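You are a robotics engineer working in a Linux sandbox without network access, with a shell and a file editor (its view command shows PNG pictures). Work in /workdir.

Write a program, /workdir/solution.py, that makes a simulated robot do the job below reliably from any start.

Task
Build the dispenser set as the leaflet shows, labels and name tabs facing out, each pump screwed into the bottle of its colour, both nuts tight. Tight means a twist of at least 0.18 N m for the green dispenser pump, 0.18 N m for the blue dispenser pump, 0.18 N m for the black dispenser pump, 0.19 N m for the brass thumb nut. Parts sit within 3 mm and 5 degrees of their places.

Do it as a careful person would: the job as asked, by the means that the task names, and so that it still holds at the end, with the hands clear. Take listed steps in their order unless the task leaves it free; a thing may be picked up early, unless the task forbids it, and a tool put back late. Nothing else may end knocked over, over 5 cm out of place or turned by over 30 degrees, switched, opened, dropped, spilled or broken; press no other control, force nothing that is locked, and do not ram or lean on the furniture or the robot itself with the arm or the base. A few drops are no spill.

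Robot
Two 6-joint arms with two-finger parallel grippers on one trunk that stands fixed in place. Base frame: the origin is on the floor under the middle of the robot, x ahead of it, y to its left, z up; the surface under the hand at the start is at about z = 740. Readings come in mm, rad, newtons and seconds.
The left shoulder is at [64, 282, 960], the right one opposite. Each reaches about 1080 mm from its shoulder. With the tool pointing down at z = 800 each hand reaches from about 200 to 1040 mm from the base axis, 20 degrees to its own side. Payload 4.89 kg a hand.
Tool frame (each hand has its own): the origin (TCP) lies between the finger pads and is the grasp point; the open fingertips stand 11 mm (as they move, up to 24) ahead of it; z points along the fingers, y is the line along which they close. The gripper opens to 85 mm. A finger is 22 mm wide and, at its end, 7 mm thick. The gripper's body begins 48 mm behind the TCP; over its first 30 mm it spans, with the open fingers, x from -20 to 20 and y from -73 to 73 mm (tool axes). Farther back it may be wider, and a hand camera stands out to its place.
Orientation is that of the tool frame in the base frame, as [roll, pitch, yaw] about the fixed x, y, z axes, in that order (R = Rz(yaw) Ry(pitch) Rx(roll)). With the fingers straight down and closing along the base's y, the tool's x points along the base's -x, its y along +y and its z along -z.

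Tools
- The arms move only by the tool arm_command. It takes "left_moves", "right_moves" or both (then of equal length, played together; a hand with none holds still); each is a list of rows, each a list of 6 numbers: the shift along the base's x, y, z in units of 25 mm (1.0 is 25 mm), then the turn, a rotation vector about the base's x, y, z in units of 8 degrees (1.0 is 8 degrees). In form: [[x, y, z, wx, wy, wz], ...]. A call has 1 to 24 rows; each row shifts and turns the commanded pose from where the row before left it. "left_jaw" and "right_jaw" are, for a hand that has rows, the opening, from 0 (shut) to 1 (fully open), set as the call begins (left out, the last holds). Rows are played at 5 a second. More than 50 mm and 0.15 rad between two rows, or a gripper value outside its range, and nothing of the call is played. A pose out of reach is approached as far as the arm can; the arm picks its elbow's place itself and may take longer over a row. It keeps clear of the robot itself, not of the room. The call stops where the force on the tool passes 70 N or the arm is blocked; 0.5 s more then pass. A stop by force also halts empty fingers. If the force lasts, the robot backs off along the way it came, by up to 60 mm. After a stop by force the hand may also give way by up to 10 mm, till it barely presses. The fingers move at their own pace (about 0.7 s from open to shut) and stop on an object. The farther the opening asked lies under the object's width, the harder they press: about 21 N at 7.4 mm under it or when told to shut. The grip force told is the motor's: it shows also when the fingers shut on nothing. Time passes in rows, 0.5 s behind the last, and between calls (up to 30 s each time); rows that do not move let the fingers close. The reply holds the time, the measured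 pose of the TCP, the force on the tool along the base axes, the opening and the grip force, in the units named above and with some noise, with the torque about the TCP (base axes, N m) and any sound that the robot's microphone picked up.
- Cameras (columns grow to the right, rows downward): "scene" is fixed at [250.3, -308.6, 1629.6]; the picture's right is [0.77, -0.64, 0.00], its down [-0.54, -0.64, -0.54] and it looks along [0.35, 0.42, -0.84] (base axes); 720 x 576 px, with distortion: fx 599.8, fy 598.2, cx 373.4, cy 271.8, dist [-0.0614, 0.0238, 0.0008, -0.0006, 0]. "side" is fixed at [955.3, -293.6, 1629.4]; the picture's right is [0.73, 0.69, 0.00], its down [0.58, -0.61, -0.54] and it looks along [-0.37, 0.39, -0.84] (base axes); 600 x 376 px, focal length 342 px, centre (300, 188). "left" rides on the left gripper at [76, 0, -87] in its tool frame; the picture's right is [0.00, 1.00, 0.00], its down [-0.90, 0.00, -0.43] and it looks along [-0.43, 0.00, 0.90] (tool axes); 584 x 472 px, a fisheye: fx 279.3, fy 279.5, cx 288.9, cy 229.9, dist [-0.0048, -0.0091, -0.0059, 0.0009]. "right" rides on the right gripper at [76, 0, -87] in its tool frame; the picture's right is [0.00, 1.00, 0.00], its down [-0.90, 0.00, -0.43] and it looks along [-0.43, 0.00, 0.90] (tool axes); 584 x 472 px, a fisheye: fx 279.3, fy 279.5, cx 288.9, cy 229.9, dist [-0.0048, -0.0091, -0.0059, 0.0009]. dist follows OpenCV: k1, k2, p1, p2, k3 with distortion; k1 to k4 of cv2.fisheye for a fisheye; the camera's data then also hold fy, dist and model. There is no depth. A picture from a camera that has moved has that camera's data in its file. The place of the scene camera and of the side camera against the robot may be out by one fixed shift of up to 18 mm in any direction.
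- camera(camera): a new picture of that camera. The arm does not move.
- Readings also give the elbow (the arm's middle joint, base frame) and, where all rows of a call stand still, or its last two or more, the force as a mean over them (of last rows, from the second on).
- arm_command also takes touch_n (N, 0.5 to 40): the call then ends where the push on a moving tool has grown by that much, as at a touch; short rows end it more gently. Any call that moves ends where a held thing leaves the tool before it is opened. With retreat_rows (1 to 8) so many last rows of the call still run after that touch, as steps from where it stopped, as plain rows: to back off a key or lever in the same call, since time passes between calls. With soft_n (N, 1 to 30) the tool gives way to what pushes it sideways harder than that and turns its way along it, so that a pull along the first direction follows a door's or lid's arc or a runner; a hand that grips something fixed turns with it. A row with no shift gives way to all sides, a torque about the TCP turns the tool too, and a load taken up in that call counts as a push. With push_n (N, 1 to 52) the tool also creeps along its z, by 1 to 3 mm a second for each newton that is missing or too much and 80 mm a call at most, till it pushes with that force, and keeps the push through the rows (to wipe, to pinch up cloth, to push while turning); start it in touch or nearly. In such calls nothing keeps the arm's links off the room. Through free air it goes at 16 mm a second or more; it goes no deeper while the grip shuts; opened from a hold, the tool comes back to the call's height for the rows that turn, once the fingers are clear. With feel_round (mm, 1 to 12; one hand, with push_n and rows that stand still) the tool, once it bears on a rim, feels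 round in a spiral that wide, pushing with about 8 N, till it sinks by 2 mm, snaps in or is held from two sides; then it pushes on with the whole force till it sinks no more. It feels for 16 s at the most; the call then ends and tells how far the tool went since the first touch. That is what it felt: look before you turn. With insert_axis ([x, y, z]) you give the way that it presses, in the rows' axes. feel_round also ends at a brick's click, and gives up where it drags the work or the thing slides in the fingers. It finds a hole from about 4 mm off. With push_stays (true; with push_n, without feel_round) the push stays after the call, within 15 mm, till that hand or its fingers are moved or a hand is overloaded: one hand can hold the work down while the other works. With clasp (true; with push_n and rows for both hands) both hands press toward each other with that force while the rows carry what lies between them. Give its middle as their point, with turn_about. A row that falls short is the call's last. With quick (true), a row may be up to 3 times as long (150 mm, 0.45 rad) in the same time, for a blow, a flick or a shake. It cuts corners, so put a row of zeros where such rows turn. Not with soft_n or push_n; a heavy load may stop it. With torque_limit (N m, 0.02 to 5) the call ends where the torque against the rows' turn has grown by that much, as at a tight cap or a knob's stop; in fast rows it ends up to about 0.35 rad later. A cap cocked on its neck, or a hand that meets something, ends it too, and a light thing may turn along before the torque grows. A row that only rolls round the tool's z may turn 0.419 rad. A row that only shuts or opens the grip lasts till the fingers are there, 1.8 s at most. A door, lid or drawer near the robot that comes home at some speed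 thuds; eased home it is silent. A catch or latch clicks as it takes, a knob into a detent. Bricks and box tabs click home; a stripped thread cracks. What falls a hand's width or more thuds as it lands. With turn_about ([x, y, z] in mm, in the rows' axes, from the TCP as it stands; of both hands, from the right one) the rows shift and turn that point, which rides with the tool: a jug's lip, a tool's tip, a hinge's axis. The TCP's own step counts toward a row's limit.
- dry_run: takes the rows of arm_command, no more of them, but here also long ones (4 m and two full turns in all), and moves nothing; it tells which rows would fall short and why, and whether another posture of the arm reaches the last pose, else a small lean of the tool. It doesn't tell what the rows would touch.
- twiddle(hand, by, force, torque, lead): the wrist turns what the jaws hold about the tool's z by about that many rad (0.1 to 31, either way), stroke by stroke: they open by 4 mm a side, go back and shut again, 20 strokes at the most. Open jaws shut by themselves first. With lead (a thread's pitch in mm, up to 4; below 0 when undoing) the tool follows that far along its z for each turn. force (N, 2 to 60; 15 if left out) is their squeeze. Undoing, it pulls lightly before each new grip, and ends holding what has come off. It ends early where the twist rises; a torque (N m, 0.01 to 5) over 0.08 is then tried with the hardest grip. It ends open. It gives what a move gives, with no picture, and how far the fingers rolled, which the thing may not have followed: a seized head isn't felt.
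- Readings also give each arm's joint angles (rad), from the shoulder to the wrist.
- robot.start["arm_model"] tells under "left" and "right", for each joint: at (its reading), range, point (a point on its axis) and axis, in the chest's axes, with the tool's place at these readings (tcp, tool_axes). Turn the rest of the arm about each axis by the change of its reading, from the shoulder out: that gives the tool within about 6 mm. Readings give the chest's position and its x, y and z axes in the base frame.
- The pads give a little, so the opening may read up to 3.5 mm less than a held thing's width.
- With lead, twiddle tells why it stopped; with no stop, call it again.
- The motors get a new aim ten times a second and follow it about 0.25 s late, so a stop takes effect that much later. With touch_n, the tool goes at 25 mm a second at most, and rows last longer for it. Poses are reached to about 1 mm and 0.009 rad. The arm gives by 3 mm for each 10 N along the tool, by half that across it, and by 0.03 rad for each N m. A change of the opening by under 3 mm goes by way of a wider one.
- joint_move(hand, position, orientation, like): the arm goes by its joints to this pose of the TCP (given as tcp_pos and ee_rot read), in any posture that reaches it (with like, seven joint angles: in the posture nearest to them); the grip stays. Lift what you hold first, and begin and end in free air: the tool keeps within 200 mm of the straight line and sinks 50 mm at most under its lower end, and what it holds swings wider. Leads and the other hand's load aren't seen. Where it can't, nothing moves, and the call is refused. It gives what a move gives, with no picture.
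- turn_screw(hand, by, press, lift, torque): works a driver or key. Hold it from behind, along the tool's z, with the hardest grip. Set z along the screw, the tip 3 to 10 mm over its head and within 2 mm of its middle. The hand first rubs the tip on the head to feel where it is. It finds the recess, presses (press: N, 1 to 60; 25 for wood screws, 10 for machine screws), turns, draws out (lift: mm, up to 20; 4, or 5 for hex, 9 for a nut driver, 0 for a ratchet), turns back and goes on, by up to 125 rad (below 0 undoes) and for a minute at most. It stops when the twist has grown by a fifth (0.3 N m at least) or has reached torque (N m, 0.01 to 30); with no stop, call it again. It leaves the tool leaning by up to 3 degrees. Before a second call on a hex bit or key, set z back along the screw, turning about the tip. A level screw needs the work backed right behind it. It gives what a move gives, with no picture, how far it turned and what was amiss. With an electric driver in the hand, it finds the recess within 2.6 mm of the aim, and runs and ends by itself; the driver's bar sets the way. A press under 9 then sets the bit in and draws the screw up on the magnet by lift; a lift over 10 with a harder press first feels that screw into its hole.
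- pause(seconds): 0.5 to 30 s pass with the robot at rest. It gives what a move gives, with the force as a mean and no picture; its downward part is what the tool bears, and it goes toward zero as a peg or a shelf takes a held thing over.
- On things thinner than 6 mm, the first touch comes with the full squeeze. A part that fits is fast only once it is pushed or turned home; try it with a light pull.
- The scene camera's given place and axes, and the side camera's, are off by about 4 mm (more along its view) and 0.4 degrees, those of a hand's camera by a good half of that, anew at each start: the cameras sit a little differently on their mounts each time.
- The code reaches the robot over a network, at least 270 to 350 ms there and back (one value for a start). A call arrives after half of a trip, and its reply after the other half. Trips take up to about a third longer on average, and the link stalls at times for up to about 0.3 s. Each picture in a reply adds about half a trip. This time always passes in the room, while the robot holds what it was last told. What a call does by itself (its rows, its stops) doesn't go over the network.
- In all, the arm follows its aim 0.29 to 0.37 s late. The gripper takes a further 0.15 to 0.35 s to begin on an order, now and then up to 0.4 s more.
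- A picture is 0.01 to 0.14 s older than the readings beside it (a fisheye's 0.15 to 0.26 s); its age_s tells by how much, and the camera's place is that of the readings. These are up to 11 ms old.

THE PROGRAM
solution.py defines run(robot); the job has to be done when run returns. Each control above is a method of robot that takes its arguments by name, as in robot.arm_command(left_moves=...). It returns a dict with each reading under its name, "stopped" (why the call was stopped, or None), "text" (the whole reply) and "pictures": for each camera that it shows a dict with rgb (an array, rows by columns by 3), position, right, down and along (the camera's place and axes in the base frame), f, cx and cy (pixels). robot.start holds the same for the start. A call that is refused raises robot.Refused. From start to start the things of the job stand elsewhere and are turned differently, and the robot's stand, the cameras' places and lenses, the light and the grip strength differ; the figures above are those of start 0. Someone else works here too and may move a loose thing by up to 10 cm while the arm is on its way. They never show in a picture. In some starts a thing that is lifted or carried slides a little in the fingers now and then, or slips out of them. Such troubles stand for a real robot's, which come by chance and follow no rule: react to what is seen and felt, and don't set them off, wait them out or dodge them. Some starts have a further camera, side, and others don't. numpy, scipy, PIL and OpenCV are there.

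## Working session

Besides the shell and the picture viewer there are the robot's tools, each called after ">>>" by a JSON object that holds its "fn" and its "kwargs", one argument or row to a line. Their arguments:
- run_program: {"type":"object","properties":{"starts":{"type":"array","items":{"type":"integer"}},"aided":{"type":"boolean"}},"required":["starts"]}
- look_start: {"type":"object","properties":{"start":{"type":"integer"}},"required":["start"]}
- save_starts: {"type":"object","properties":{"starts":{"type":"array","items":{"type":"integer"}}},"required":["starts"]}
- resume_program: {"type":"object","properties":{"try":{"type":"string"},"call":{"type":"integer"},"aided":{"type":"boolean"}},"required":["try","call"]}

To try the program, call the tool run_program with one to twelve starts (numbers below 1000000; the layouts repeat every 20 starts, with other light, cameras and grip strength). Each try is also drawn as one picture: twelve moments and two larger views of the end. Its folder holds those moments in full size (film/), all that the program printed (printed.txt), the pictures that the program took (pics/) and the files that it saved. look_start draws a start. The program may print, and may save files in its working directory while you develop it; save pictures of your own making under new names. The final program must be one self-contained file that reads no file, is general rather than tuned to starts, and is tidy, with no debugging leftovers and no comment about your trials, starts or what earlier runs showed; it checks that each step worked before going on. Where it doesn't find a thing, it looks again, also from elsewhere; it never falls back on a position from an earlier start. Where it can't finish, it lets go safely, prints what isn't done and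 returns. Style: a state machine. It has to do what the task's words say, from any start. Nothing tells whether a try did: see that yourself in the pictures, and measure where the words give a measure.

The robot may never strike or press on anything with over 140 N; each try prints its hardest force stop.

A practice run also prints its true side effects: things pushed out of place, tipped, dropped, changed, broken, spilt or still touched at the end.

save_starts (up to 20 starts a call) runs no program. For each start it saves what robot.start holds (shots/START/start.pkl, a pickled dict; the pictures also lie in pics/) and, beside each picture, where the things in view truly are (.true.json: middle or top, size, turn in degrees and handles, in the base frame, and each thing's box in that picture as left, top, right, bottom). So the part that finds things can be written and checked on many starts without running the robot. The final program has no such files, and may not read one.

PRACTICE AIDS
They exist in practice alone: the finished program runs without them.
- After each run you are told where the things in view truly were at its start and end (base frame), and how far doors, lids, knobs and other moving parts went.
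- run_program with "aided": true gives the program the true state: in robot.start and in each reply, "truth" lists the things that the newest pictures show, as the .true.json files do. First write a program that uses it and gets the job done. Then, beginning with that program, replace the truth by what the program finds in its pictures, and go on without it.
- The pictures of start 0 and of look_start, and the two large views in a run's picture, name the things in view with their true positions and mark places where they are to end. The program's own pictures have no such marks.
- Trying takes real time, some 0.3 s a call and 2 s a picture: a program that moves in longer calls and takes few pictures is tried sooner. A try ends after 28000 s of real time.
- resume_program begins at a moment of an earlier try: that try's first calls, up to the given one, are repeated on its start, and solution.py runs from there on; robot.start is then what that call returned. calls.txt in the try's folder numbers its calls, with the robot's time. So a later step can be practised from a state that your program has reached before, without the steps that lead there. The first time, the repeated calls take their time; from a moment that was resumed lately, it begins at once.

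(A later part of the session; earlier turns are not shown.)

```bash
cd /workdir && cat src/20_vision.py src/50_arm.py; cat dev/pl.py dev/mont.py dev/raw.py
```

```text
# --------------------------------------------------------------------------
# Pictures, and fitting a part's edges to them
# --------------------------------------------------------------------------

# Weights of red, green and blue whose sum rises on the way off a thing of that colour.
TINTS = {"green": (1.2, -1.4, 0.4), "blue": (1.2, 0.0, -1.0), "brass": (-0.7, -0.3, 1.0), "wood": (-0.6, -0.2, 1.0),
         **dict.fromkeys(("black", "gloss", "shade", "steel", "glass"), (0.33, 0.33, 0.33))}


def is_coloured(rgb, colour):
    """Which of these balanced pixels may be of that colour. Gloss is black that mirrors wood; steel mirrors all."""
    red, green, blue = np.moveaxis(rgb, -1, 0)
    if colour == "green":
        return green > 1.25 * np.maximum(red, blue) + 0.015
    if colour == "blue":
        return (blue > 1.35 * red + 0.03) & (blue > green)
    if colour == "brass":
        glaring = (green > 1) & (blue < 0.84 * green)
        return ((blue < 0.42 * green - 0.02) | glaring) & (green > 0.6 * red) & (green < red + 0.2 * glaring)
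    if colour == "gloss":
        return (red < 0.3 + 0.5 * blue) & (np.maximum(green, blue) < 1.25 * red + 0.04)
    if colour == "black":
        return (rgb.max(-1) < 0.36) & (np.maximum(green, blue) < 1.25 * red + 0.04) & (red < blue + 0.14)
    return np.ones(red.shape, bool)


class Mount:
    """How a hand camera sits against its stated place, as a step for Pose.nudged."""

    SPREAD = np.array([3.0, 3.0, 6.0, 0.4, 0.4, 0.4])

    def __init__(self):
        self.error = np.zeros(6)


class View:
    """A picture of a hand camera, balanced so that the table is grey. sight tells how far each pixel sees."""

    def __init__(self, picture, mount, tool, opening):
        left, _, right = np.linalg.svd(np.array([picture[k] for k in ("right", "down", "along")]).T)
        self.stated = Pose(picture["position"], left @ right)
        self.mount, self.tool = mount, tool
        self.focal = np.array([picture["f"], picture.get("fy", picture["f"])])
        self.centre = np.array([picture["cx"], picture["cy"]])
        self.dist = np.array(picture["dist"][:4], float)
        self.rgb = picture["rgb"].astype(np.float32)
        self.sight = self._lens_circle()
        self.hide(tool.at(block) for block in gripper_blocks(opening))
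        self._balance()

    @property
    def pose(self):
        return self.stated.nudged(self.mount.error)

    def _lens_circle(self):
        rows, columns = np.indices(self.rgb.shape[:2])
        inside = np.hypot(columns - self.centre[0], rows - self.centre[1]) < 1.03 * self.focal[0]
        inside[:3] = inside[-3:] = inside[:, :3] = inside[:, -3:] = False
        return inside * np.float32(5000)

    def _balance(self):
        pixels = self.rgb[::3, ::3][self.sight[::3, ::3] > 0] + 1
        grey = pixels.mean(1)
        bright = pixels[(grey >= np.median(grey)) & (grey <= np.percentile(grey, 97))]
        tint = np.log(bright / bright.mean(1, keepdims=True))
        cast = np.zeros(3)
        for width in (0.12, 0.08, 0.05, 0.03, 0.03):
            weight = np.exp(-0.5 * (length(tint - cast) / width) ** 2) + 1e-12
            cast = weight @ tint / weight.sum()
        self.rgb *= (np.exp(-cast) / np.percentile(grey, 80)).astype(np.float32)
        self.smooth = cv2.GaussianBlur(self.rgb, (0, 0), 0.7)

    def hide(self, blocks, margin=6):
        """Leave out what lies behind these convex sets of points."""
        for block in blocks:
            first, second = np.triu_indices(len(block), 1)
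            share = np.linspace(0, 1, 6)[:, None, None]
            points = (block[first] * share + block[second] * (1 - share)).reshape(-1, 3)
            hull = cv2.convexHull(np.rint(self.project(points)).astype(np.int32))
            cv2.fillConvexPoly(self.sight, hull, 0)
            cv2.polylines(self.sight, [hull], True, 0, 2 * margin)

    def heed(self, solids, decoys):
        """Leave out what lies behind the solids, and all that is in line with the decoys."""
        flat = (np.dstack(np.indices(self.sight.shape)[::-1, 1::3, 1::3]) - self.centre) / self.focal
        rays = np.dstack([unit(flat) * np.sin(length(flat))[..., None], np.cos(length(flat))]) @ self.pose.R.T
        sight = np.min([solid.far_side(self.pose.p, rays) for solid in solids], 0)
        for solid in decoys:
            sight[cv2.dilate(np.isfinite(solid.far_side(self.pose.p, rays)).astype(np.uint8), None) > 0] = 0
        sight = cv2.resize(sight.astype(np.float32), self.sight.shape[::-1], interpolation=cv2.INTER_NEAREST)
        self.sight = np.minimum(self.sight, sight)
        return self

    def project(self, points):
        pose = self.pose
        local = (points - pose.p) @ pose.R
        radius = np.hypot(local[..., 0], local[..., 1]) + 1e-9
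        angle = np.minimum(np.arctan2(radius, local[..., 2]), 1.5)
        bent = angle * np.polyval([*self.dist[::-1], 1], angle * angle)
        return local[..., :2] * (bent / radius)[..., None] * self.focal + self.centre

    def sees(self, points, pixels):
        return sample(self.sight, pixels, cv2.INTER_NEAREST) > length(points - self.pose.p)

    def shows(self, points, detail):
        """Which points are in sight, and near enough to make out a detail of that size."""
        return self.sees(points, self.project(points)) & (1.4 * length(points - self.pose.p) < detail * self.focal[0])

    def gaps(self, points, colour):
        """How far each point lies, across the line of sight, from the nearest patch of that colour."""
        pixels = cv2.distanceTransform((~is_coloured(self.smooth, colour)).astype(np.uint8), cv2.DIST_L2, 3)
        return sample(pixels, self.project(points), cv2.INTER_NEAREST) * length(points - self.pose.p) / self.focal[0]


def sample(image, pixels, how=cv2.INTER_LINEAR):
    """The image's values at an array of (column, row) places; zero outside of it."""
    flat = pixels.reshape(-1, 2)
    padded = np.zeros(((len(flat) // 512 + 1) * 512, 2), np.float32)
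    padded[:len(flat)] = flat
    values = cv2.remap(image, padded.reshape(-1, 512, 2), None, how)
    return values.reshape(len(padded), -1)[:len(flat)].reshape(pixels.shape[:-1] + image.shape[2:])


class Edges:
    """Points along a part's edges, in its own frame.

    Each has the edge's direction (along), the way off the part (out), the normals of the faces beside
    it and the part's colour there. It shows where just one of those faces is seen; a print has only one.
    """

    FIELDS = ("point", "along", "out", "face", "other_face", "colour")

    def __init__(self, point, along, out, face, other_face, colour):
        self.point, self.along, self.out, self.face, self.other_face = (
            np.array(np.broadcast_to(value, np.shape(point)), float) for value in (point, along, out, face, other_face))
        self.colour = np.array(np.broadcast_to(colour, len(point)))
        self.tint = np.array([TINTS[name] for name in self.colour]).reshape(-1, 3)
        self.signed = ~np.isin(self.colour, ("steel", "glass"))

    def __add__(self, other):
        return Edges(*(np.concatenate([getattr(self, name), getattr(other, name)]) for name in self.FIELDS))

    def __getitem__(self, which):
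        return Edges(*(getattr(self, name)[which] for name in self.FIELDS))

    def moved(self, pose):
        return Edges(pose.at(self.point), *(getattr(self, name) @ pose.R.T for name in self.FIELDS[1:-1]), self.colour)

    def showing(self, eye):
        """Which points show from the eye (or from each of several eyes), given in the part's frame."""
        first, second = (eye @ face.T - (self.point * face).sum(1) for face in (self.face, self.other_face))
        steep = first > 0.22 * length(eye - self.point.mean(0))[..., None]
        return np.where(self.other_face.any(1), (first > 0) != (second > 0), steep)

    def painted(self, rgb, which=slice(None)):
        """Which of these pixels, taken at some of the points, have the part's colour."""
        result = np.zeros(rgb.shape[:-1], bool)
        for name in set(self.colour):
            rows = (self.colour == name)[which]
            result[rows] = is_coloured(rgb[rows], name)
        return result


class Match:
    """The edge in one view that lies nearest to each showing point of a part."""

    STEP = 0.5

    def __init__(self, edges, pose, view, reach):
        edges = edges[edges.showing(pose.inv().at(view.pose.p))]
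        pixel = view.project(pose.at(edges.point))
        along = unit(view.project(pose.at(edges.point + 0.2 * edges.along)) - pixel)
        normal = along[:, ::-1] * [1, -1]
        outward = view.project(pose.at(edges.point + 0.2 * edges.out)) - pixel
        normal *= np.where((normal * outward).sum(1) < 0, -1, 1)[:, None]
        offset, strength = self._strongest(edges, view, pixel, along, normal, reach)
        target = pixel + offset[:, None] * normal
        seen = view.sees(pose.at(edges.point), np.stack([pixel, target])).all(0)
        found = seen & (strength > 0.035)
        self.view, self.showing, self.expected = view, len(pixel), int(seen.sum())
        self.point, self.target, self.normal = edges.point[found], target[found], normal[found]
        self.weight = np.minimum(strength[found] / 0.12, 1)

    def _strongest(self, edges, view, pixel, along, normal, reach):
        offsets = np.arange(-reach - 3, reach + 1.6, self.STEP)
        line = pixel[:, None] + offsets[:, None] * normal[:, None]
        colour = sum(sample(view.rgb, line + side * along[:, None], cv2.INTER_CUBIC)
                     for side in (-1.5, -0.5, 0.5, 1.5)) / 4
        painted = edges.painted(colour)
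        value, grey = (colour[:, 3:] * edges.tint[:, None]).sum(2), colour[:, 6:-3].mean(2)
        slope = value[:, 4:] + value[:, 3:-1] - value[:, 1:-3] - value[:, :-4]
        slope = np.where(edges.signed[:, None], slope, abs(slope)) / 1.5
        before, here, after = slope[:, :-2], slope[:, 1:-1], slope[:, 2:]
        peak = (here >= before) & (here > after) & (painted[:, :-9] | painted[:, 3:-6])
        strength, offsets = np.where(peak, here, 0) / (grey + 0.15), offsets[6:-3]
        merit = np.sqrt(np.clip(strength, 1e-9, 0.5)) * np.exp(-0.7 * (offsets / reach) ** 2)
        best = np.arange(len(pixel)), merit.argmax(1)
        fine = (after - before)[best] / (2 * np.maximum((2 * here - before - after)[best], 1e-6))
        return offsets[best[1]] + self.STEP * np.clip(fine, -0.5, 0.5), strength[best]

    def misses(self, pose):
        return ((self.view.project(pose.at(self.point)) - self.target) * self.normal).sum(1)

    def hits(self, pose, within=1.2):
        return self.weight[abs(self.misses(pose)) < within].sum()


class Fit:
    """A part's pose as fitted to its edges in some views, beginning at a guess.

    spread says how far the guess may be off (0 holds it fixed), as a step in the given frame or else
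    in level axes at the part's origin. The mounts that are named are fitted along with it.
    quality is the share of the expected edge points that were found in their place, best_quality is
    that share in the two best views alone, and doubt is what is left of the spread.
    """

    def __init__(self, edges, guess, views, spread, reaches=(6, 4, 2.5, 2, 2), frame=None, mounts=()):
        self.frame, self.mounts = frame or Pose(guess.p), mounts
        self.guess = self.frame.inv() @ guess
        spread = np.concatenate([spread] + [mount.SPREAD for mount in mounts]).astype(float)
        state = np.concatenate([np.zeros(6)] + [mount.error for mount in mounts])
        free = np.flatnonzero(spread)
        prior = np.diag(spread[free] ** -2)
        for reach in reaches:
            self.matches = [Match(edges, self._take(state), view, reach) for view in views]
            misses = self._misses(state)
            slopes = np.stack([(self._misses(state + 0.01 * np.eye(len(state))[i]) - misses) / 0.01
                               for i in free], 1)
            trust = np.concatenate([match.weight for match in self.matches])
            step = np.zeros(len(free))
            for width in reach * np.array([0.8, 0.5, 0.3, 0.25, 0.25]):
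                weighted = slopes.T * trust / (1 + ((misses + slopes @ step) / width) ** 2)
                certainty = weighted @ slopes + prior
                step = -np.linalg.solve(certainty, weighted @ misses + prior @ state[free])
            state[free] += step
        self.pose = self._take(state)
        hits, expected, showing = np.array([(match.hits(self.pose), match.expected, match.showing)
                                            for match in self.matches]).T
        self.expected = expected.sum()
        self.quality = hits.sum() / max(self.expected, 12)
        self.best_quality = np.sort(hits / np.maximum(np.maximum(expected, 0.7 * showing), 12))[-2:].mean()
        doubt = np.zeros(len(state))
        doubt[free] = np.sqrt(np.diag(np.linalg.inv(certainty)))
        self.doubt = doubt[:6]

    def _take(self, state):
        for index, mount in enumerate(self.mounts, 1):
            mount.error = state[6 * index:6 * index + 6].copy()
        return self.frame.nudged(state[:6]) @ self.guess

    def _misses(self, state):
        pose = self._take(state)
        return np.concatenate([match.misses(pose) for match in self.matches])


def contrast(edges, origins, axes, views, gap):
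    """For the edges put in each of many frames: how well the colour steps across them (-1 to 1)."""
    total, count = np.zeros(len(origins)), np.zeros(len(origins))
    axes = np.broadcast_to(axes, (len(origins), 3, 3))
    for view in views:
        shown = np.flatnonzero(view.shows(origins + axes @ edges.point.mean(0), gap))
        eyes = np.einsum("ni,nij->nj", view.pose.p - origins, axes)
        frame, which = np.nonzero(edges.showing(eyes[shown]))
        frame, points = shown[frame], edges.point[which]
        across = unit(np.cross(edges.along[which], eyes[frame] - points))
        across *= gap * np.sign(dot(across, edges.out[which]))[:, None]
        beside = np.stack([origins[frame] + dot(axes[frame], (points + side * across)[:, None]) for side in (-1, 1)])
        pixels = view.project(beside)
        seen = view.sees(beside[0], pixels).all(0)
        inside, outside = sample(view.smooth, pixels)
        rise = np.tanh(dot(np.log((outside + 0.08) / (inside + 0.08)), edges.tint[which]) / 0.3)
        rise = np.minimum(np.where(edges.signed[which], rise, abs(rise)), 0.3 + edges.painted(inside, which))
        total += np.bincount(frame, rise * seen, len(origins))
        count += np.bincount(frame, 0.4 + 0.6 * seen, len(origins))
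    return total / (count + 10)


def leaders(scores, origins, axes, apart, keep):
    """The poses with the best scores, no two of them close together."""
    best = []
    for index in np.argsort(-scores):
        if len(best) < keep and scores[index] > 0.1 and all(length(origins[index] - pose.p) > apart for pose in best):
            best.append(Pose(origins[index], axes[index]))
    return best


def search(edges, origins, yaws, views, gap, keep=1):
    """The upright poses that suit the views best, of all at these origins and yaws."""
    found = []
    for yaw in yaws:
        scores = contrast(edges, origins, turn(yaw * Z), views, gap)
        found += [(scores[i], origins[i], turn(yaw * Z)) for i in np.argsort(-scores)[:20 * keep]]
    return leaders(*map(np.array, zip(*found)), 7 * gap, keep) if found else []


def climb(edges, origins, axes, views, gap, keep):
    """The poses that suit the views best, as reached from the most promising frames in ever smaller steps."""
    random = np.random.default_rng(0)
    levers = np.sqrt([(np.cross(edges.point, axis) ** 2).sum(1).mean() for axis in (X, Y, Z)])
    scores = contrast(edges, origins, axes, views, 1.3 * gap)
    for count, size in ((200, 1.0), (150, 1.0), (100, 1.0), (70, 0.7), (50, 0.5), (40, 0.35), (30, 0.25)):
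        parents = np.repeat(np.argsort(-scores)[:count], 25)
        steps = gap * size * random.standard_t(2, (len(parents), 6)) * (random.random((len(parents), 6)) < 0.5)
        steps[::25] = 0
        origins = origins[parents] + dot(axes[parents], steps[:, None, :3])
        axes = axes[parents] @ Rotation.from_rotvec(steps[:, 3:] / levers).as_matrix()
        scores = contrast(edges, origins, axes, views, (0.5 + 0.5 * size) * gap)
        best = scores.reshape(-1, 25).argmax(1) + np.arange(0, len(parents), 25)
        scores, origins, axes = scores[best], origins[best], axes[best]
    return leaders(scores, origins, axes, 0.6 * gap, keep)


# --------------------------------------------------------------------------
# One arm with its gripper and camera
# --------------------------------------------------------------------------

ROLL_LIMIT = 170.0
MOST_LEAN = 63.0

Posture = namedtuple("Posture", "spare fold bearing roll joints")


class Setback(Exception):
    """A step did not go as it should."""


class Arm:
    def __init__(self, robot, side):
        self.robot, self.side = robot, side
        self.reply = robot.start
        self.offset = np.zeros(3)
        self.aim = self.pose
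        self.mount = Mount()
        self.outward = 1 if side == "left" else -1
        self.parking = Pose([380, 600 * self.outward, 1080], pointing_down())
        model = robot.start["arm_model"][side]
        points, axes = np.array(model["point"]), np.array(model["axis"])
        self.shoulder = np.array(robot.start["chest position"]) + points[0]
        self.wrist_offset = (points[6] - points[0]) @ axes[1]
        self.wrist_link = abs((points[6] - points[5]) @ axes[5])
        self.hand_length = abs((model["tcp"] - points[5]) @ axes[6])
        self.full_stretch = length(np.cross(np.diff(points[[1, 3, 4]], axis=0), axes[1])).sum()

    def reading(self, name):
        return np.array(self.reply[f"{self.side}_{name}"], float)

    @property
    def pose(self):
        axes = Rotation.from_euler("xyz", self.reading("ee_rot")).as_matrix()
        return Pose(self.reading("tcp_pos") + self.offset, axes)

    @property
    def opening(self):
        return float(self.reading("width"))

    @property
    def torque(self):
        """The twist against turning clockwise, in N m."""
        return float(self.reading("ft_torque")[2])

    @property
    def pressed(self):
        """Whether something pushes the hand sideways or up."""
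        return length(np.maximum(self.reading("wrist_force"), [-np.inf, -np.inf, 0])) > 3

    def calibrate(self, views):
        """Find by how much the readings of the tool's place are off against the places of its camera."""
        own = [view for view in views if view.mount is self.mount]
        terms = np.vstack([np.c_[view.tool.R, X, Y] for view in own])
        *_, x, y = np.linalg.lstsq(terms, np.concatenate([view.stated.p - view.tool.p for view in own]), rcond=None)[0]
        self.offset += [x, y, 0]
        self.aim = self.aim.shifted([x, y, 0])

    def posture(self, pose):
        """For a tool pose: how much further the arm could stretch and fold, the heading of its plane,
        how far the last joint is from the middle of its range, and the joints' places from the shoulder out."""
        pointing = pose.R[:, 2]
        wrist = pose.p - self.hand_length * pointing - self.shoulder
        bearing = heading(wrist) - np.degrees(np.arcsin(np.clip(self.wrist_offset / length(wrist[:2]), -1, 1)))
        across = turn(bearing * Z) @ Y
        link = unit(np.cross(pointing, across))
        bend = wrist - self.wrist_link * link
        forearm_end = bend - self.wrist_offset * across
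        stretch = length(forearm_end)
        rise = np.sqrt(max(self.full_stretch ** 2 - stretch ** 2, 0)) / 2
        elbow = 0.53 * forearm_end + rise * np.cross(forearm_end / stretch, across)
        roll = heading([-pose.R[:, 0] @ link, -pose.R[:, 1] @ link])
        aside = self.wrist_offset * across
        joints = self.shoulder + np.array([aside, elbow + aside, elbow, forearm_end, bend, wrist])
        fold = min(stretch - 165, forearm_end @ np.cross(across, Z) - 85)
        return Posture(self.full_stretch - stretch, fold, bearing, roll, joints)

    def strain(self, pose):
        """How awkward a pose is for the arm; endless if it is out of reach."""
        lean = 180 - pose.tilt
        if lean > MOST_LEAN:
            return np.inf
        spare, fold, _, roll, _ = self.posture(pose)
        if min(spare, fold) < 14 or abs(roll) > ROLL_LIMIT - 5:
            return np.inf
        return 0.2 * max(60 - min(spare, fold), 0) + 0.02 * abs(roll) + 0.01 * lean ** 2

    def reaches(self, pose):
        return self.strain(pose) < np.inf

    def within_reach(self, pose):
        """The pose, drawn in or pushed out as far as the arm needs it."""
        for _ in range(4):
            spare, fold, bearing, _, _ = self.posture(pose)
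            if min(spare, fold) >= 6:
                break
            pose = pose.shifted((min(spare - 6, 0) - min(fold - 6, 0)) * turn(bearing * Z) @ X)
        return pose

    def limbs(self, pose):
        """Balls that cover the arm down to the wrist."""
        joints = self.posture(pose).joints
        return balls(np.vstack([np.linspace(*link) for link in zip(joints, joints[1:], (8, 3, 8, 4, 3))]), 72)

    def split(self, pose):
        """The tool's yaw, counted within the wrist's range, and its lean as a rotation vector."""
        _, _, z, w = Rotation.from_matrix(pose.R @ pointing_down()).as_quat()
        posture = self.posture(pose)
        near = posture.bearing + posture.roll
        yaw = near + wrap(2 * np.degrees(np.arctan2(z, w)) - near)
        return yaw, turn_of(turn(-yaw * Z) @ pose.R @ pointing_down())

    def line(self, start, end, speed):
        """The poses of the rows from one pose to another; fast lines ease in and out."""
        (yaw_a, lean_a), (yaw_b, lean_b) = self.split(start), self.split(end)
        angle = np.hypot(yaw_b - yaw_a, length(lean_b - lean_a))
        count = int(np.ceil(max(length(end.p - start.p) / (speed / 5), angle / 7.5, 1)))
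        steps = np.r_[0.35, 0.7, np.ones(count - 2), 0.7, 0.35] if count > 2 and speed > 50 else np.ones(count)
        shares = np.cumsum(steps) / steps.sum()
        axes = [turn((yaw_a + share * (yaw_b - yaw_a)) * Z) @ turn(lean_a + share * (lean_b - lean_a)) @ pointing_down()
                for share in shares]
        return [self.within_reach(Pose(start.p + share * (end.p - start.p), R)) for share, R in zip(shares, axes)]

    def play(self, poses, opening=None, **options):
        """Move through these poses, one to a row. Gives the reason of a stop, or None."""
        if opening is not None:
            options[f"{self.side}_jaw"] = float(np.clip(opening / FULL_OPENING, 0, 1))
        for first in range(0, len(poses), 24):
            track = [self.aim] + poses[first:first + 24]
            rows = [np.r_[(b.p - a.p) / 25, turn_of(b.R @ a.R.T) / 8].round(6).tolist()
                    for a, b in zip(track, track[1:])]
            self.reply = self.robot.arm_command(**{f"{self.side}_moves": rows}, **options)
            yields = "push_n" in options
            stop, drift = self.reply["stopped"], self.pose.p - track[-1].p
            if not stop and not yields and length(drift) > 8:
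                stop = "short of its aim"
            self.aim = self.pose if stop or yields else track[-1].shifted(0.6 * drift * (length(drift) > 3))
            if stop:
                return stop
        return None

    def move(self, *targets, speed=220, opening=None):
        """Move through free air."""
        track = [self.aim, *targets]
        legs = [(a, b) for a, b in zip(track, track[1:]) if length(a.step_to(b)) > 0.01] or [track[:2]]
        stop = self.play([pose for a, b in legs for pose in self.line(a, b, speed)], opening)
        if stop:
            raise Setback(f"the {self.side} arm was {stop}")

    def settle(self, target, points=((0, 0, 0),), across=0.4, up=1.6):
        """Correct the aim till these points of the tool frame are that near to their places, or something resists.

        The arm ignores tiny moves, so each correction rides on a small hop.
        """
        for attempt in range(6):
            miss = target.at(points) - self.pose.at(points)
            if self.pressed or length(miss / [across, across, up]).max() < 1 + 0.15 * attempt:
                break
            gain = 0.8 if attempt == 0 else 0.5
            aim = self.aim.shifted(gain * miss.mean(0))
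            if len(points) > 1:
                aim = aim.turned(0.5 * turn_of(target.R @ self.pose.R.T) * Z, aim.at(points).mean(0))
            self.play([aim.shifted(3 * Z), aim, aim])

    def feel(self, shift, force, speed=15):
        """Move by a shift, or till something pushes back. Tells whether it did."""
        return self.play(self.line(self.aim, self.aim.shifted(shift), speed), touch_n=force) is not None

    def twist(self, angle, step=23.5, pitch=0.0, rest=0, **options):
        """Turn clockwise about the vertical, following a thread. Gives the reason of a stop, or None."""
        angles = np.linspace(0, angle, int(abs(angle) / step) + 2)[1:]
        poses = [self.aim.turned(-part * Z).shifted(-pitch * part / 360 * Z) for part in angles]
        return self.play(poses + rest * poses[-1:], **options)

    def grip(self, opening):
        """Set the fingers and wait till they stand."""
        self.play([self.aim] * 3, opening)
        return self.opening

    def look(self):
        self.reply = self.robot.pause(seconds=0.5)
        self.aim = self.aim.nudged(0.5 * self.aim.step_to(self.pose))
        picture = self.robot.camera(camera=self.side)["pictures"][self.side]
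        return View(picture, self.mount, self.pose, self.opening)


import sys,json,glob,numpy as np
d=glob.glob(f'/workdir/runs/{sys.argv[1]}_start{sys.argv[2]}')[0]
a,b=int(sys.argv[3]),int(sys.argv[4])
fs=[f for f in sorted(glob.glob(d+'/pics/*.json'),key=lambda f:int(f.split('/')[-1].split('_')[0])) if 'true' not in f and '/000_' not in f]
k=0; t0=0
for l in open(d+'/calls.txt'):
    n,t,_,what=l.split()[:4]; s=''
    if what=='camera':
        j=json.load(open(fs[k])); s=f"{fs[k].split('/')[-1][:-5]} {np.round(j['position'])} {np.round(j['along'],2)}"; k+=1
    if a<=int(n)<=b and what!='pause': print(f'{n}:{float(t)-t0:.1f}',s,end='\n' if s else '')
    t0=float(t)
import sys,glob,cv2,numpy as np
cols=int(sys.argv[1]); d=glob.glob(f'/workdir/runs/{sys.argv[2]}_start{sys.argv[3]}')[0]
ims=[]
for n in sys.argv[4:]:
    f=[f for f in glob.glob(f'{d}/pics/{int(n):03d}_*.png')][0]; im=cv2.resize(cv2.imread(f),(584,472)); cv2.putText(im,f.split('/')[-1],(5,20),0,.6,(0,255,255),2); ims.append(im)
while len(ims)%cols: ims.append(ims[0]*0)
cv2.imwrite('/workdir/v/a.png',np.vstack([np.hstack(ims[i:i+cols]) for i in range(0,len(ims),cols)]))
"""Bench and views for runs without a log."""
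from plan20 import *
import json
def bench_for(s,upto):
    s%=20; st=pickle.load(open(f'/workdir/shots/{s}/start.pkl','rb'))
    class R: start=st
    A=[Arm(R,h) for h in('left','right')]
    for a in A: a.aim=a.parking
    B=Bench(level(*BS[s],740),A); T=truth(s); nuts=[t for t in T if 'nut' in t['name']]; nuts.sort(key=lambda t:length(t['centre']-B.parts[4].goal.p))
    for i,p in enumerate(B.parts):
        t=nuts.pop(0) if isinstance(p,Nut) else [t for t in T if myname(t['name'])==p.name][0]
        p.seen_at(tpose(t))
        if i<upto: p.pose=p.goal; p.seated=p.finished=p.taken=True
    B.st=st
    return B
def views_for(B,run,s,ns,opening=85):
    out=[]
    for n in ns:
        f=glob.glob(f'/workdir/runs/{run}_start{s}/pics/{n:03d}_*.png')[0]; P=json.load(open(f[:-3]+'json')); P['rgb']=cv2.imread(f)[...,::-1].copy(); h=f.split('_')[-1][:-4]
        cam=lambda P:Pose(P['position'],np.array([P[k] for k in('right','down','along')]).T)
        rel=cam(B.st['pictures'][h]).inv()@toolof(B.st,h)
        out.append(View(P,B.arms[h=='right'].mount,cam(P)@rel,opening))
    return out
def chain(b,p):
    p0=p.pose; s=''; t=time.time()
    for k in range(5):
        if b.delivery(p,p.pose): s+=' OK'; break
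        tr=b.detour(p,p.pose) or b.extraction(p)
        if not tr:
            u=next(b.drags(p),None)
            if u: s+=f' PUSH{u.arm.side[0]}{u.shift[:2].round()}l{180-u.tool.tilt:.0f}'; p.pose=p.pose.shifted(.9*u.shift); continue
            s+=' NONE'; break
        s+=f' {"X" if tr.way_in.any() else ""}{tr.arm.side[0]}w{tr.grasp.width:.0f}c{tr.cost:.0f}l{180-(tr.source@tr.grasp.pose).tilt:.0f}>t{tr.target.tilt:.0f}l{180-(tr.target@tr.grasp.pose).tilt:.0f}'; p.pose=tr.target
    p.pose=p0; return s+f' {time.time()-t:.0f}s'
if __name__=='__main__':
    B=bench_for(507,4); p=B.parts[4]; p.taken=True; p.pose=level(764,-135,778); V=[v.heed(B.solids(p),B.decoys(p)) for v in views_for(B,'018',507,(417,421,424))]
    p.pose=measure(B,p,V); print(p.pose,chain(B,p))
    B=bench_for(509,2); p=B.parts[2]; p.taken=True; p.pose=None; V=views_for(B,'018',509,(208,211,215))
    f=Fit(base_edges(5), B.base, V, [3, 3, 0, 0, 0, 1.5], (8, 5, 3, 2, 2)); print(f.pose,f.quality); f=sight_base(V,B.base.p,110,20); print(f.pose,f.quality); B.move_base(f.pose)
    V=[v.heed(B.solids(p),B.decoys(p)) for v in V]
    p.pose=sightings(B,p,V,disc(np.array([640,140,740]),100,4))[0]; print(p.pose,chain(B,p))
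```

```bash
cd /workdir && ls runs/030_start831/ runs/030_start831/film; awk '$2>1050 && $2<1500' runs/030_start831/calls.txt | head -3; python3 dev/pl.py 030 831 440 700 | head -c 9000
```

```text
runs/030_start831/:
calls.txt
film
film.png
pics
printed.txt
solution.py

runs/030_start831/film:
00_0s.png
01_53s.png
02_107s.png
03_186s.png
04_302s.png
05_480s.png
06_746s.png
07_972s.png
08_1212s.png
09_1427s.png
10_1776s.png
11_2128s.png
436 1073.8 s arm_command
437 1075.2 s pause
438 1075.6 s camera
440:1.8 441:1.7 442:1.6 443:2.0 444:3.9 445:8.0 447:0.4 500_right [ 397. -281.  982.] [-0.    0.63 -0.77]
448:2.3 449:1.7 450:1.4 451:35.2 453:0.4 506_right [534. 123. 979.] [ 0.    0.64 -0.76]
454:6.2 455:1.7 456:1.8 457:1.4 458:1.7 459:5.9 460:1.4 462:0.4 516_right [535. 310. 939.] [ 0.   -0.58 -0.81]
463:4.5 465:0.4 519_right [451. 227. 940.] [ 0.58  0.   -0.82]
466:4.5 468:0.4 522_right [534. 142. 939.] [ 0.    0.58 -0.81]
469:15.3 471:0.4 525_right [509. 224. 923.] [ 0.34  0.   -0.94]
472:1.8 473:2.0 474:2.2 475:3.6 476:9.8 477:5.9 478:5.2 480:0.5 535_right [ 623. -167. 1017.] [-0.23 -0.91 -0.33]
481:1.9 482:1.7 483:1.5 484:1.7 485:1.4 486:1.7 487:1.4 488:1.6 489:1.5 490:1.7 491:1.7 492:1.6 493:1.5 494:1.7 495:1.6 496:1.6 497:1.6 498:1.8 499:1.7 500:1.6 501:1.6 502:1.6 503:1.8 504:1.6 505:1.6 506:5.1 507:1.4 508:1.6 509:1.4 510:1.7 511:1.4 512:1.9 513:1.7 514:2.2 515:1.6 516:2.8 517:2.1 518:2.2 519:1.5 520:2.6 522:0.4 578_right [ 592. -207. 1045.] [ 0.01 -0.59 -0.81]
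523:4.5 525:0.4 581_right [ 508. -292. 1046.] [ 0.58 -0.01 -0.81]
526:4.5 528:0.4 584_right [ 592. -377. 1046.] [-0.    0.58 -0.81]
529:9.1 530:1.2 532:0.4 588_right [ 553. -191. 1032.] [ 0.19 -0.51 -0.84]
533:3.9 535:0.5 591_right [ 484. -293. 1033.] [ 0.54 -0.   -0.84]
536:3.9 538:0.5 594_right [ 555. -395. 1034.] [ 0.18  0.5  -0.84]
539:9.6 541:0.4 598_right [ 597. -278. 1034.] [ 0.19 -0.5  -0.85]
542:3.8 544:0.4 601_right [ 526. -379. 1033.] [ 0.54  0.   -0.84]
545:3.9 547:0.4 604_right [ 596. -481. 1034.] [ 0.19  0.5  -0.84]
548:11.9 550:0.4 607_right [ 633. -157. 1052.] [ 0.11 -0.28 -0.95]
551:4.0 553:0.5 610_right [ 537. -190. 1034.] [ 0.54  0.01 -0.84]
554:3.9 556:0.5 613_right [ 608. -290. 1034.] [ 0.19  0.51 -0.84]
557:14.2 559:0.4 616_right [ 398. -177. 1032.] [ 0.18 -0.5  -0.84]
560:3.9 562:0.4 619_right [ 326. -280. 1033.] [ 0.54  0.   -0.84]
563:3.8 565:0.4 622_right [ 397. -380. 1033.] [ 0.19  0.51 -0.84]
566:16.8 568:0.4 626_right [ 548.  102. 1034.] [ 0.19 -0.5  -0.84]
569:3.8 571:0.4 629_right [4.770e+02 1.000e+00 1.034e+03] [ 0.54  0.   -0.84]
572:3.8 574:0.5 632_right [ 549. -101. 1034.] [ 0.18  0.51 -0.84]
575:12.8 577:0.4 635_right [ 398.  104. 1034.] [ 0.19 -0.5  -0.84]
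578:3.9 580:0.4 638_right [ 326.    2. 1033.] [ 0.54  0.   -0.84]
581:3.9 583:0.4 641_right [ 398. -100. 1034.] [ 0.18  0.51 -0.84]
584:15.5 585:4.5 587:0.4 645_left [ 598.  392. 1034.] [ 0.19 -0.51 -0.84]
588:3.9 590:0.4 648_left [ 528.  292. 1034.] [ 0.54 -0.   -0.84]
591:3.9 593:0.5 651_left [ 599.  190. 1033.] [ 0.18  0.5  -0.84]
594:12.5 596:0.4 655_left [ 398.  383. 1034.] [ 0.19 -0.5  -0.84]
597:3.9 599:0.4 658_left [ 328.  281. 1033.] [ 0.54  0.01 -0.84]
600:3.9 602:0.4 661_left [ 400.  180. 1033.] [ 0.19  0.51 -0.84]
603:9.8 604:2.8 605:3.9 606:6.5 607:1.8 609:0.4 668_left [ 554. -192. 1035.] [ 0.18 -0.5  -0.85]
610:3.9 612:0.3 671_left [ 485. -292. 1033.] [ 0.54  0.   -0.84]
613:3.8 615:0.3 674_left [ 579. -325. 1053.] [ 0.11  0.28 -0.95]
616:9.4 617:1.8 618:4.5 620:0.5 679_right [ 596. -279. 1033.] [ 0.19 -0.5  -0.85]
621:3.9 623:0.5 682_right [ 526. -378. 1033.] [ 0.54 -0.   -0.84]
624:3.8 626:0.4 685_right [ 598. -481. 1034.] [ 0.18  0.5  -0.85]
627:12.4 629:0.5 689_right [ 631. -156. 1052.] [ 0.11 -0.28 -0.95]
630:3.9 632:0.4 692_right [ 536. -188. 1033.] [ 0.54 -0.   -0.84]
633:3.8 635:0.4 695_right [ 609. -290. 1033.] [ 0.18  0.5  -0.84]
636:14.0 637:1.6 639:0.4 699_right [ 734. -146.  944.] [ 0.   -0.58 -0.82]
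640:5.1 642:0.4 702_right [ 655. -228.  944.] [ 0.58 -0.   -0.81]
643:4.4 645:0.4 705_right [ 735. -314.  944.] [ 0.    0.58 -0.81]
646:4.4 647:5.9 649:0.4 709_right [ 396. -178. 1034.] [ 0.19 -0.5  -0.84]
650:3.9 652:0.4 712_right [ 326. -278. 1034.] [ 0.54  0.   -0.84]
653:3.9 655:0.4 715_right [ 398. -380. 1033.] [ 0.18  0.51 -0.84]
656:14.0 658:0.4 719_right [ 548.  101. 1034.] [ 0.18 -0.5  -0.84]
659:3.9 661:0.4 722_right [ 477.    2. 1034.] [ 0.54 -0.   -0.84]
662:3.9 664:0.4 725_right [ 549. -100. 1033.] [ 0.19  0.5  -0.84]
665:15.4 667:0.4 728_right [ 399.  102. 1034.] [ 0.19 -0.5  -0.85]
668:3.9 670:0.3 731_right [3.270e+02 1.000e+00 1.034e+03] [ 0.54 -0.   -0.84]
671:3.9 673:0.4 734_right [ 398. -100. 1033.] [ 0.19  0.5  -0.84]
674:17.6 675:4.5 677:0.4 738_left [ 599.  395. 1032.] [ 0.19 -0.5  -0.85]
678:3.9 680:0.4 741_left [ 528.  291. 1034.] [ 0.54 -0.   -0.84]
681:3.9 683:0.4 744_left [ 600.  190. 1032.] [ 0.18  0.51 -0.84]
684:13.3 686:0.5 748_left [ 398.  384. 1033.] [ 0.19 -0.5  -0.84]
687:3.9 689:0.4 751_left [ 328.  281. 1033.] [ 0.54  0.   -0.84]
690:3.9 692:0.5 754_left [ 399.  179. 1034.] [ 0.18  0.51 -0.84]
693:17.1 694:2.1 696:0.3 758_left [409. 562. 936.] [ 0.   -0.58 -0.82]
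697:4.3 699:0.3 761_left [326. 478. 935.] [ 0.58 -0.   -0.81]
700:4.6 
```

```bash
cd /workdir && python3 dev/pl.py 030 831 385 440
```

```text
385:3.2 387:0.4 437_left [ 521. -126. 1031.] [ 0.71  0.   -0.7 ]
388:3.3 390:0.4 440_left [ 553. -207. 1032.] [ 0.5  0.5 -0.7]
391:6.9 392:1.3 393:5.1 395:0.4 445_right [ 591. -216. 1035.] [-0.01 -0.43 -0.9 ]
396:2.0 397:3.2 398:1.6 399:2.0 400:3.8 401:7.9 402:1.7 403:2.0 404:2.9 405:3.9 406:6.1 408:0.3 459_right [495.  83. 930.] [ 0.79 -0.46 -0.41]
409:2.7 411:0.4 462_right [472.   2. 930.] [ 0.91 -0.   -0.41]
412:2.9 414:0.4 465_right [494. -81. 931.] [ 0.78  0.46 -0.42]
415:1.9 416:4.4 418:0.5 469_right [ 572.  -96. 1034.] [ 0.19 -0.5  -0.84]
419:3.9 421:0.3 472_right [ 500. -198. 1034.] [ 0.54 -0.   -0.84]
422:3.8 424:0.4 475_right [ 571. -300. 1033.] [ 0.18  0.51 -0.84]
425:10.8 426:2.0 428:0.5 480_right [ 614. -135.  937.] [ 0.   -0.58 -0.82]
429:1.5 430:3.8 432:0.4 484_right [ 513. -218.  972.] [ 0.58  0.01 -0.81]
433:4.5 435:0.3 487_right [ 615. -250.  954.] [ 0.    0.35 -0.94]
436:27.0 438:0.4 490_right [ 498. -158.  833.] [ 0.79 -0.39 -0.48]
439:1.8 440:1.8 
```

```bash
cd /workdir && python3 dev/mont.py 3 030 831 445 469 472 480 484 487 490 500 506
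```

```text
(no output)
```

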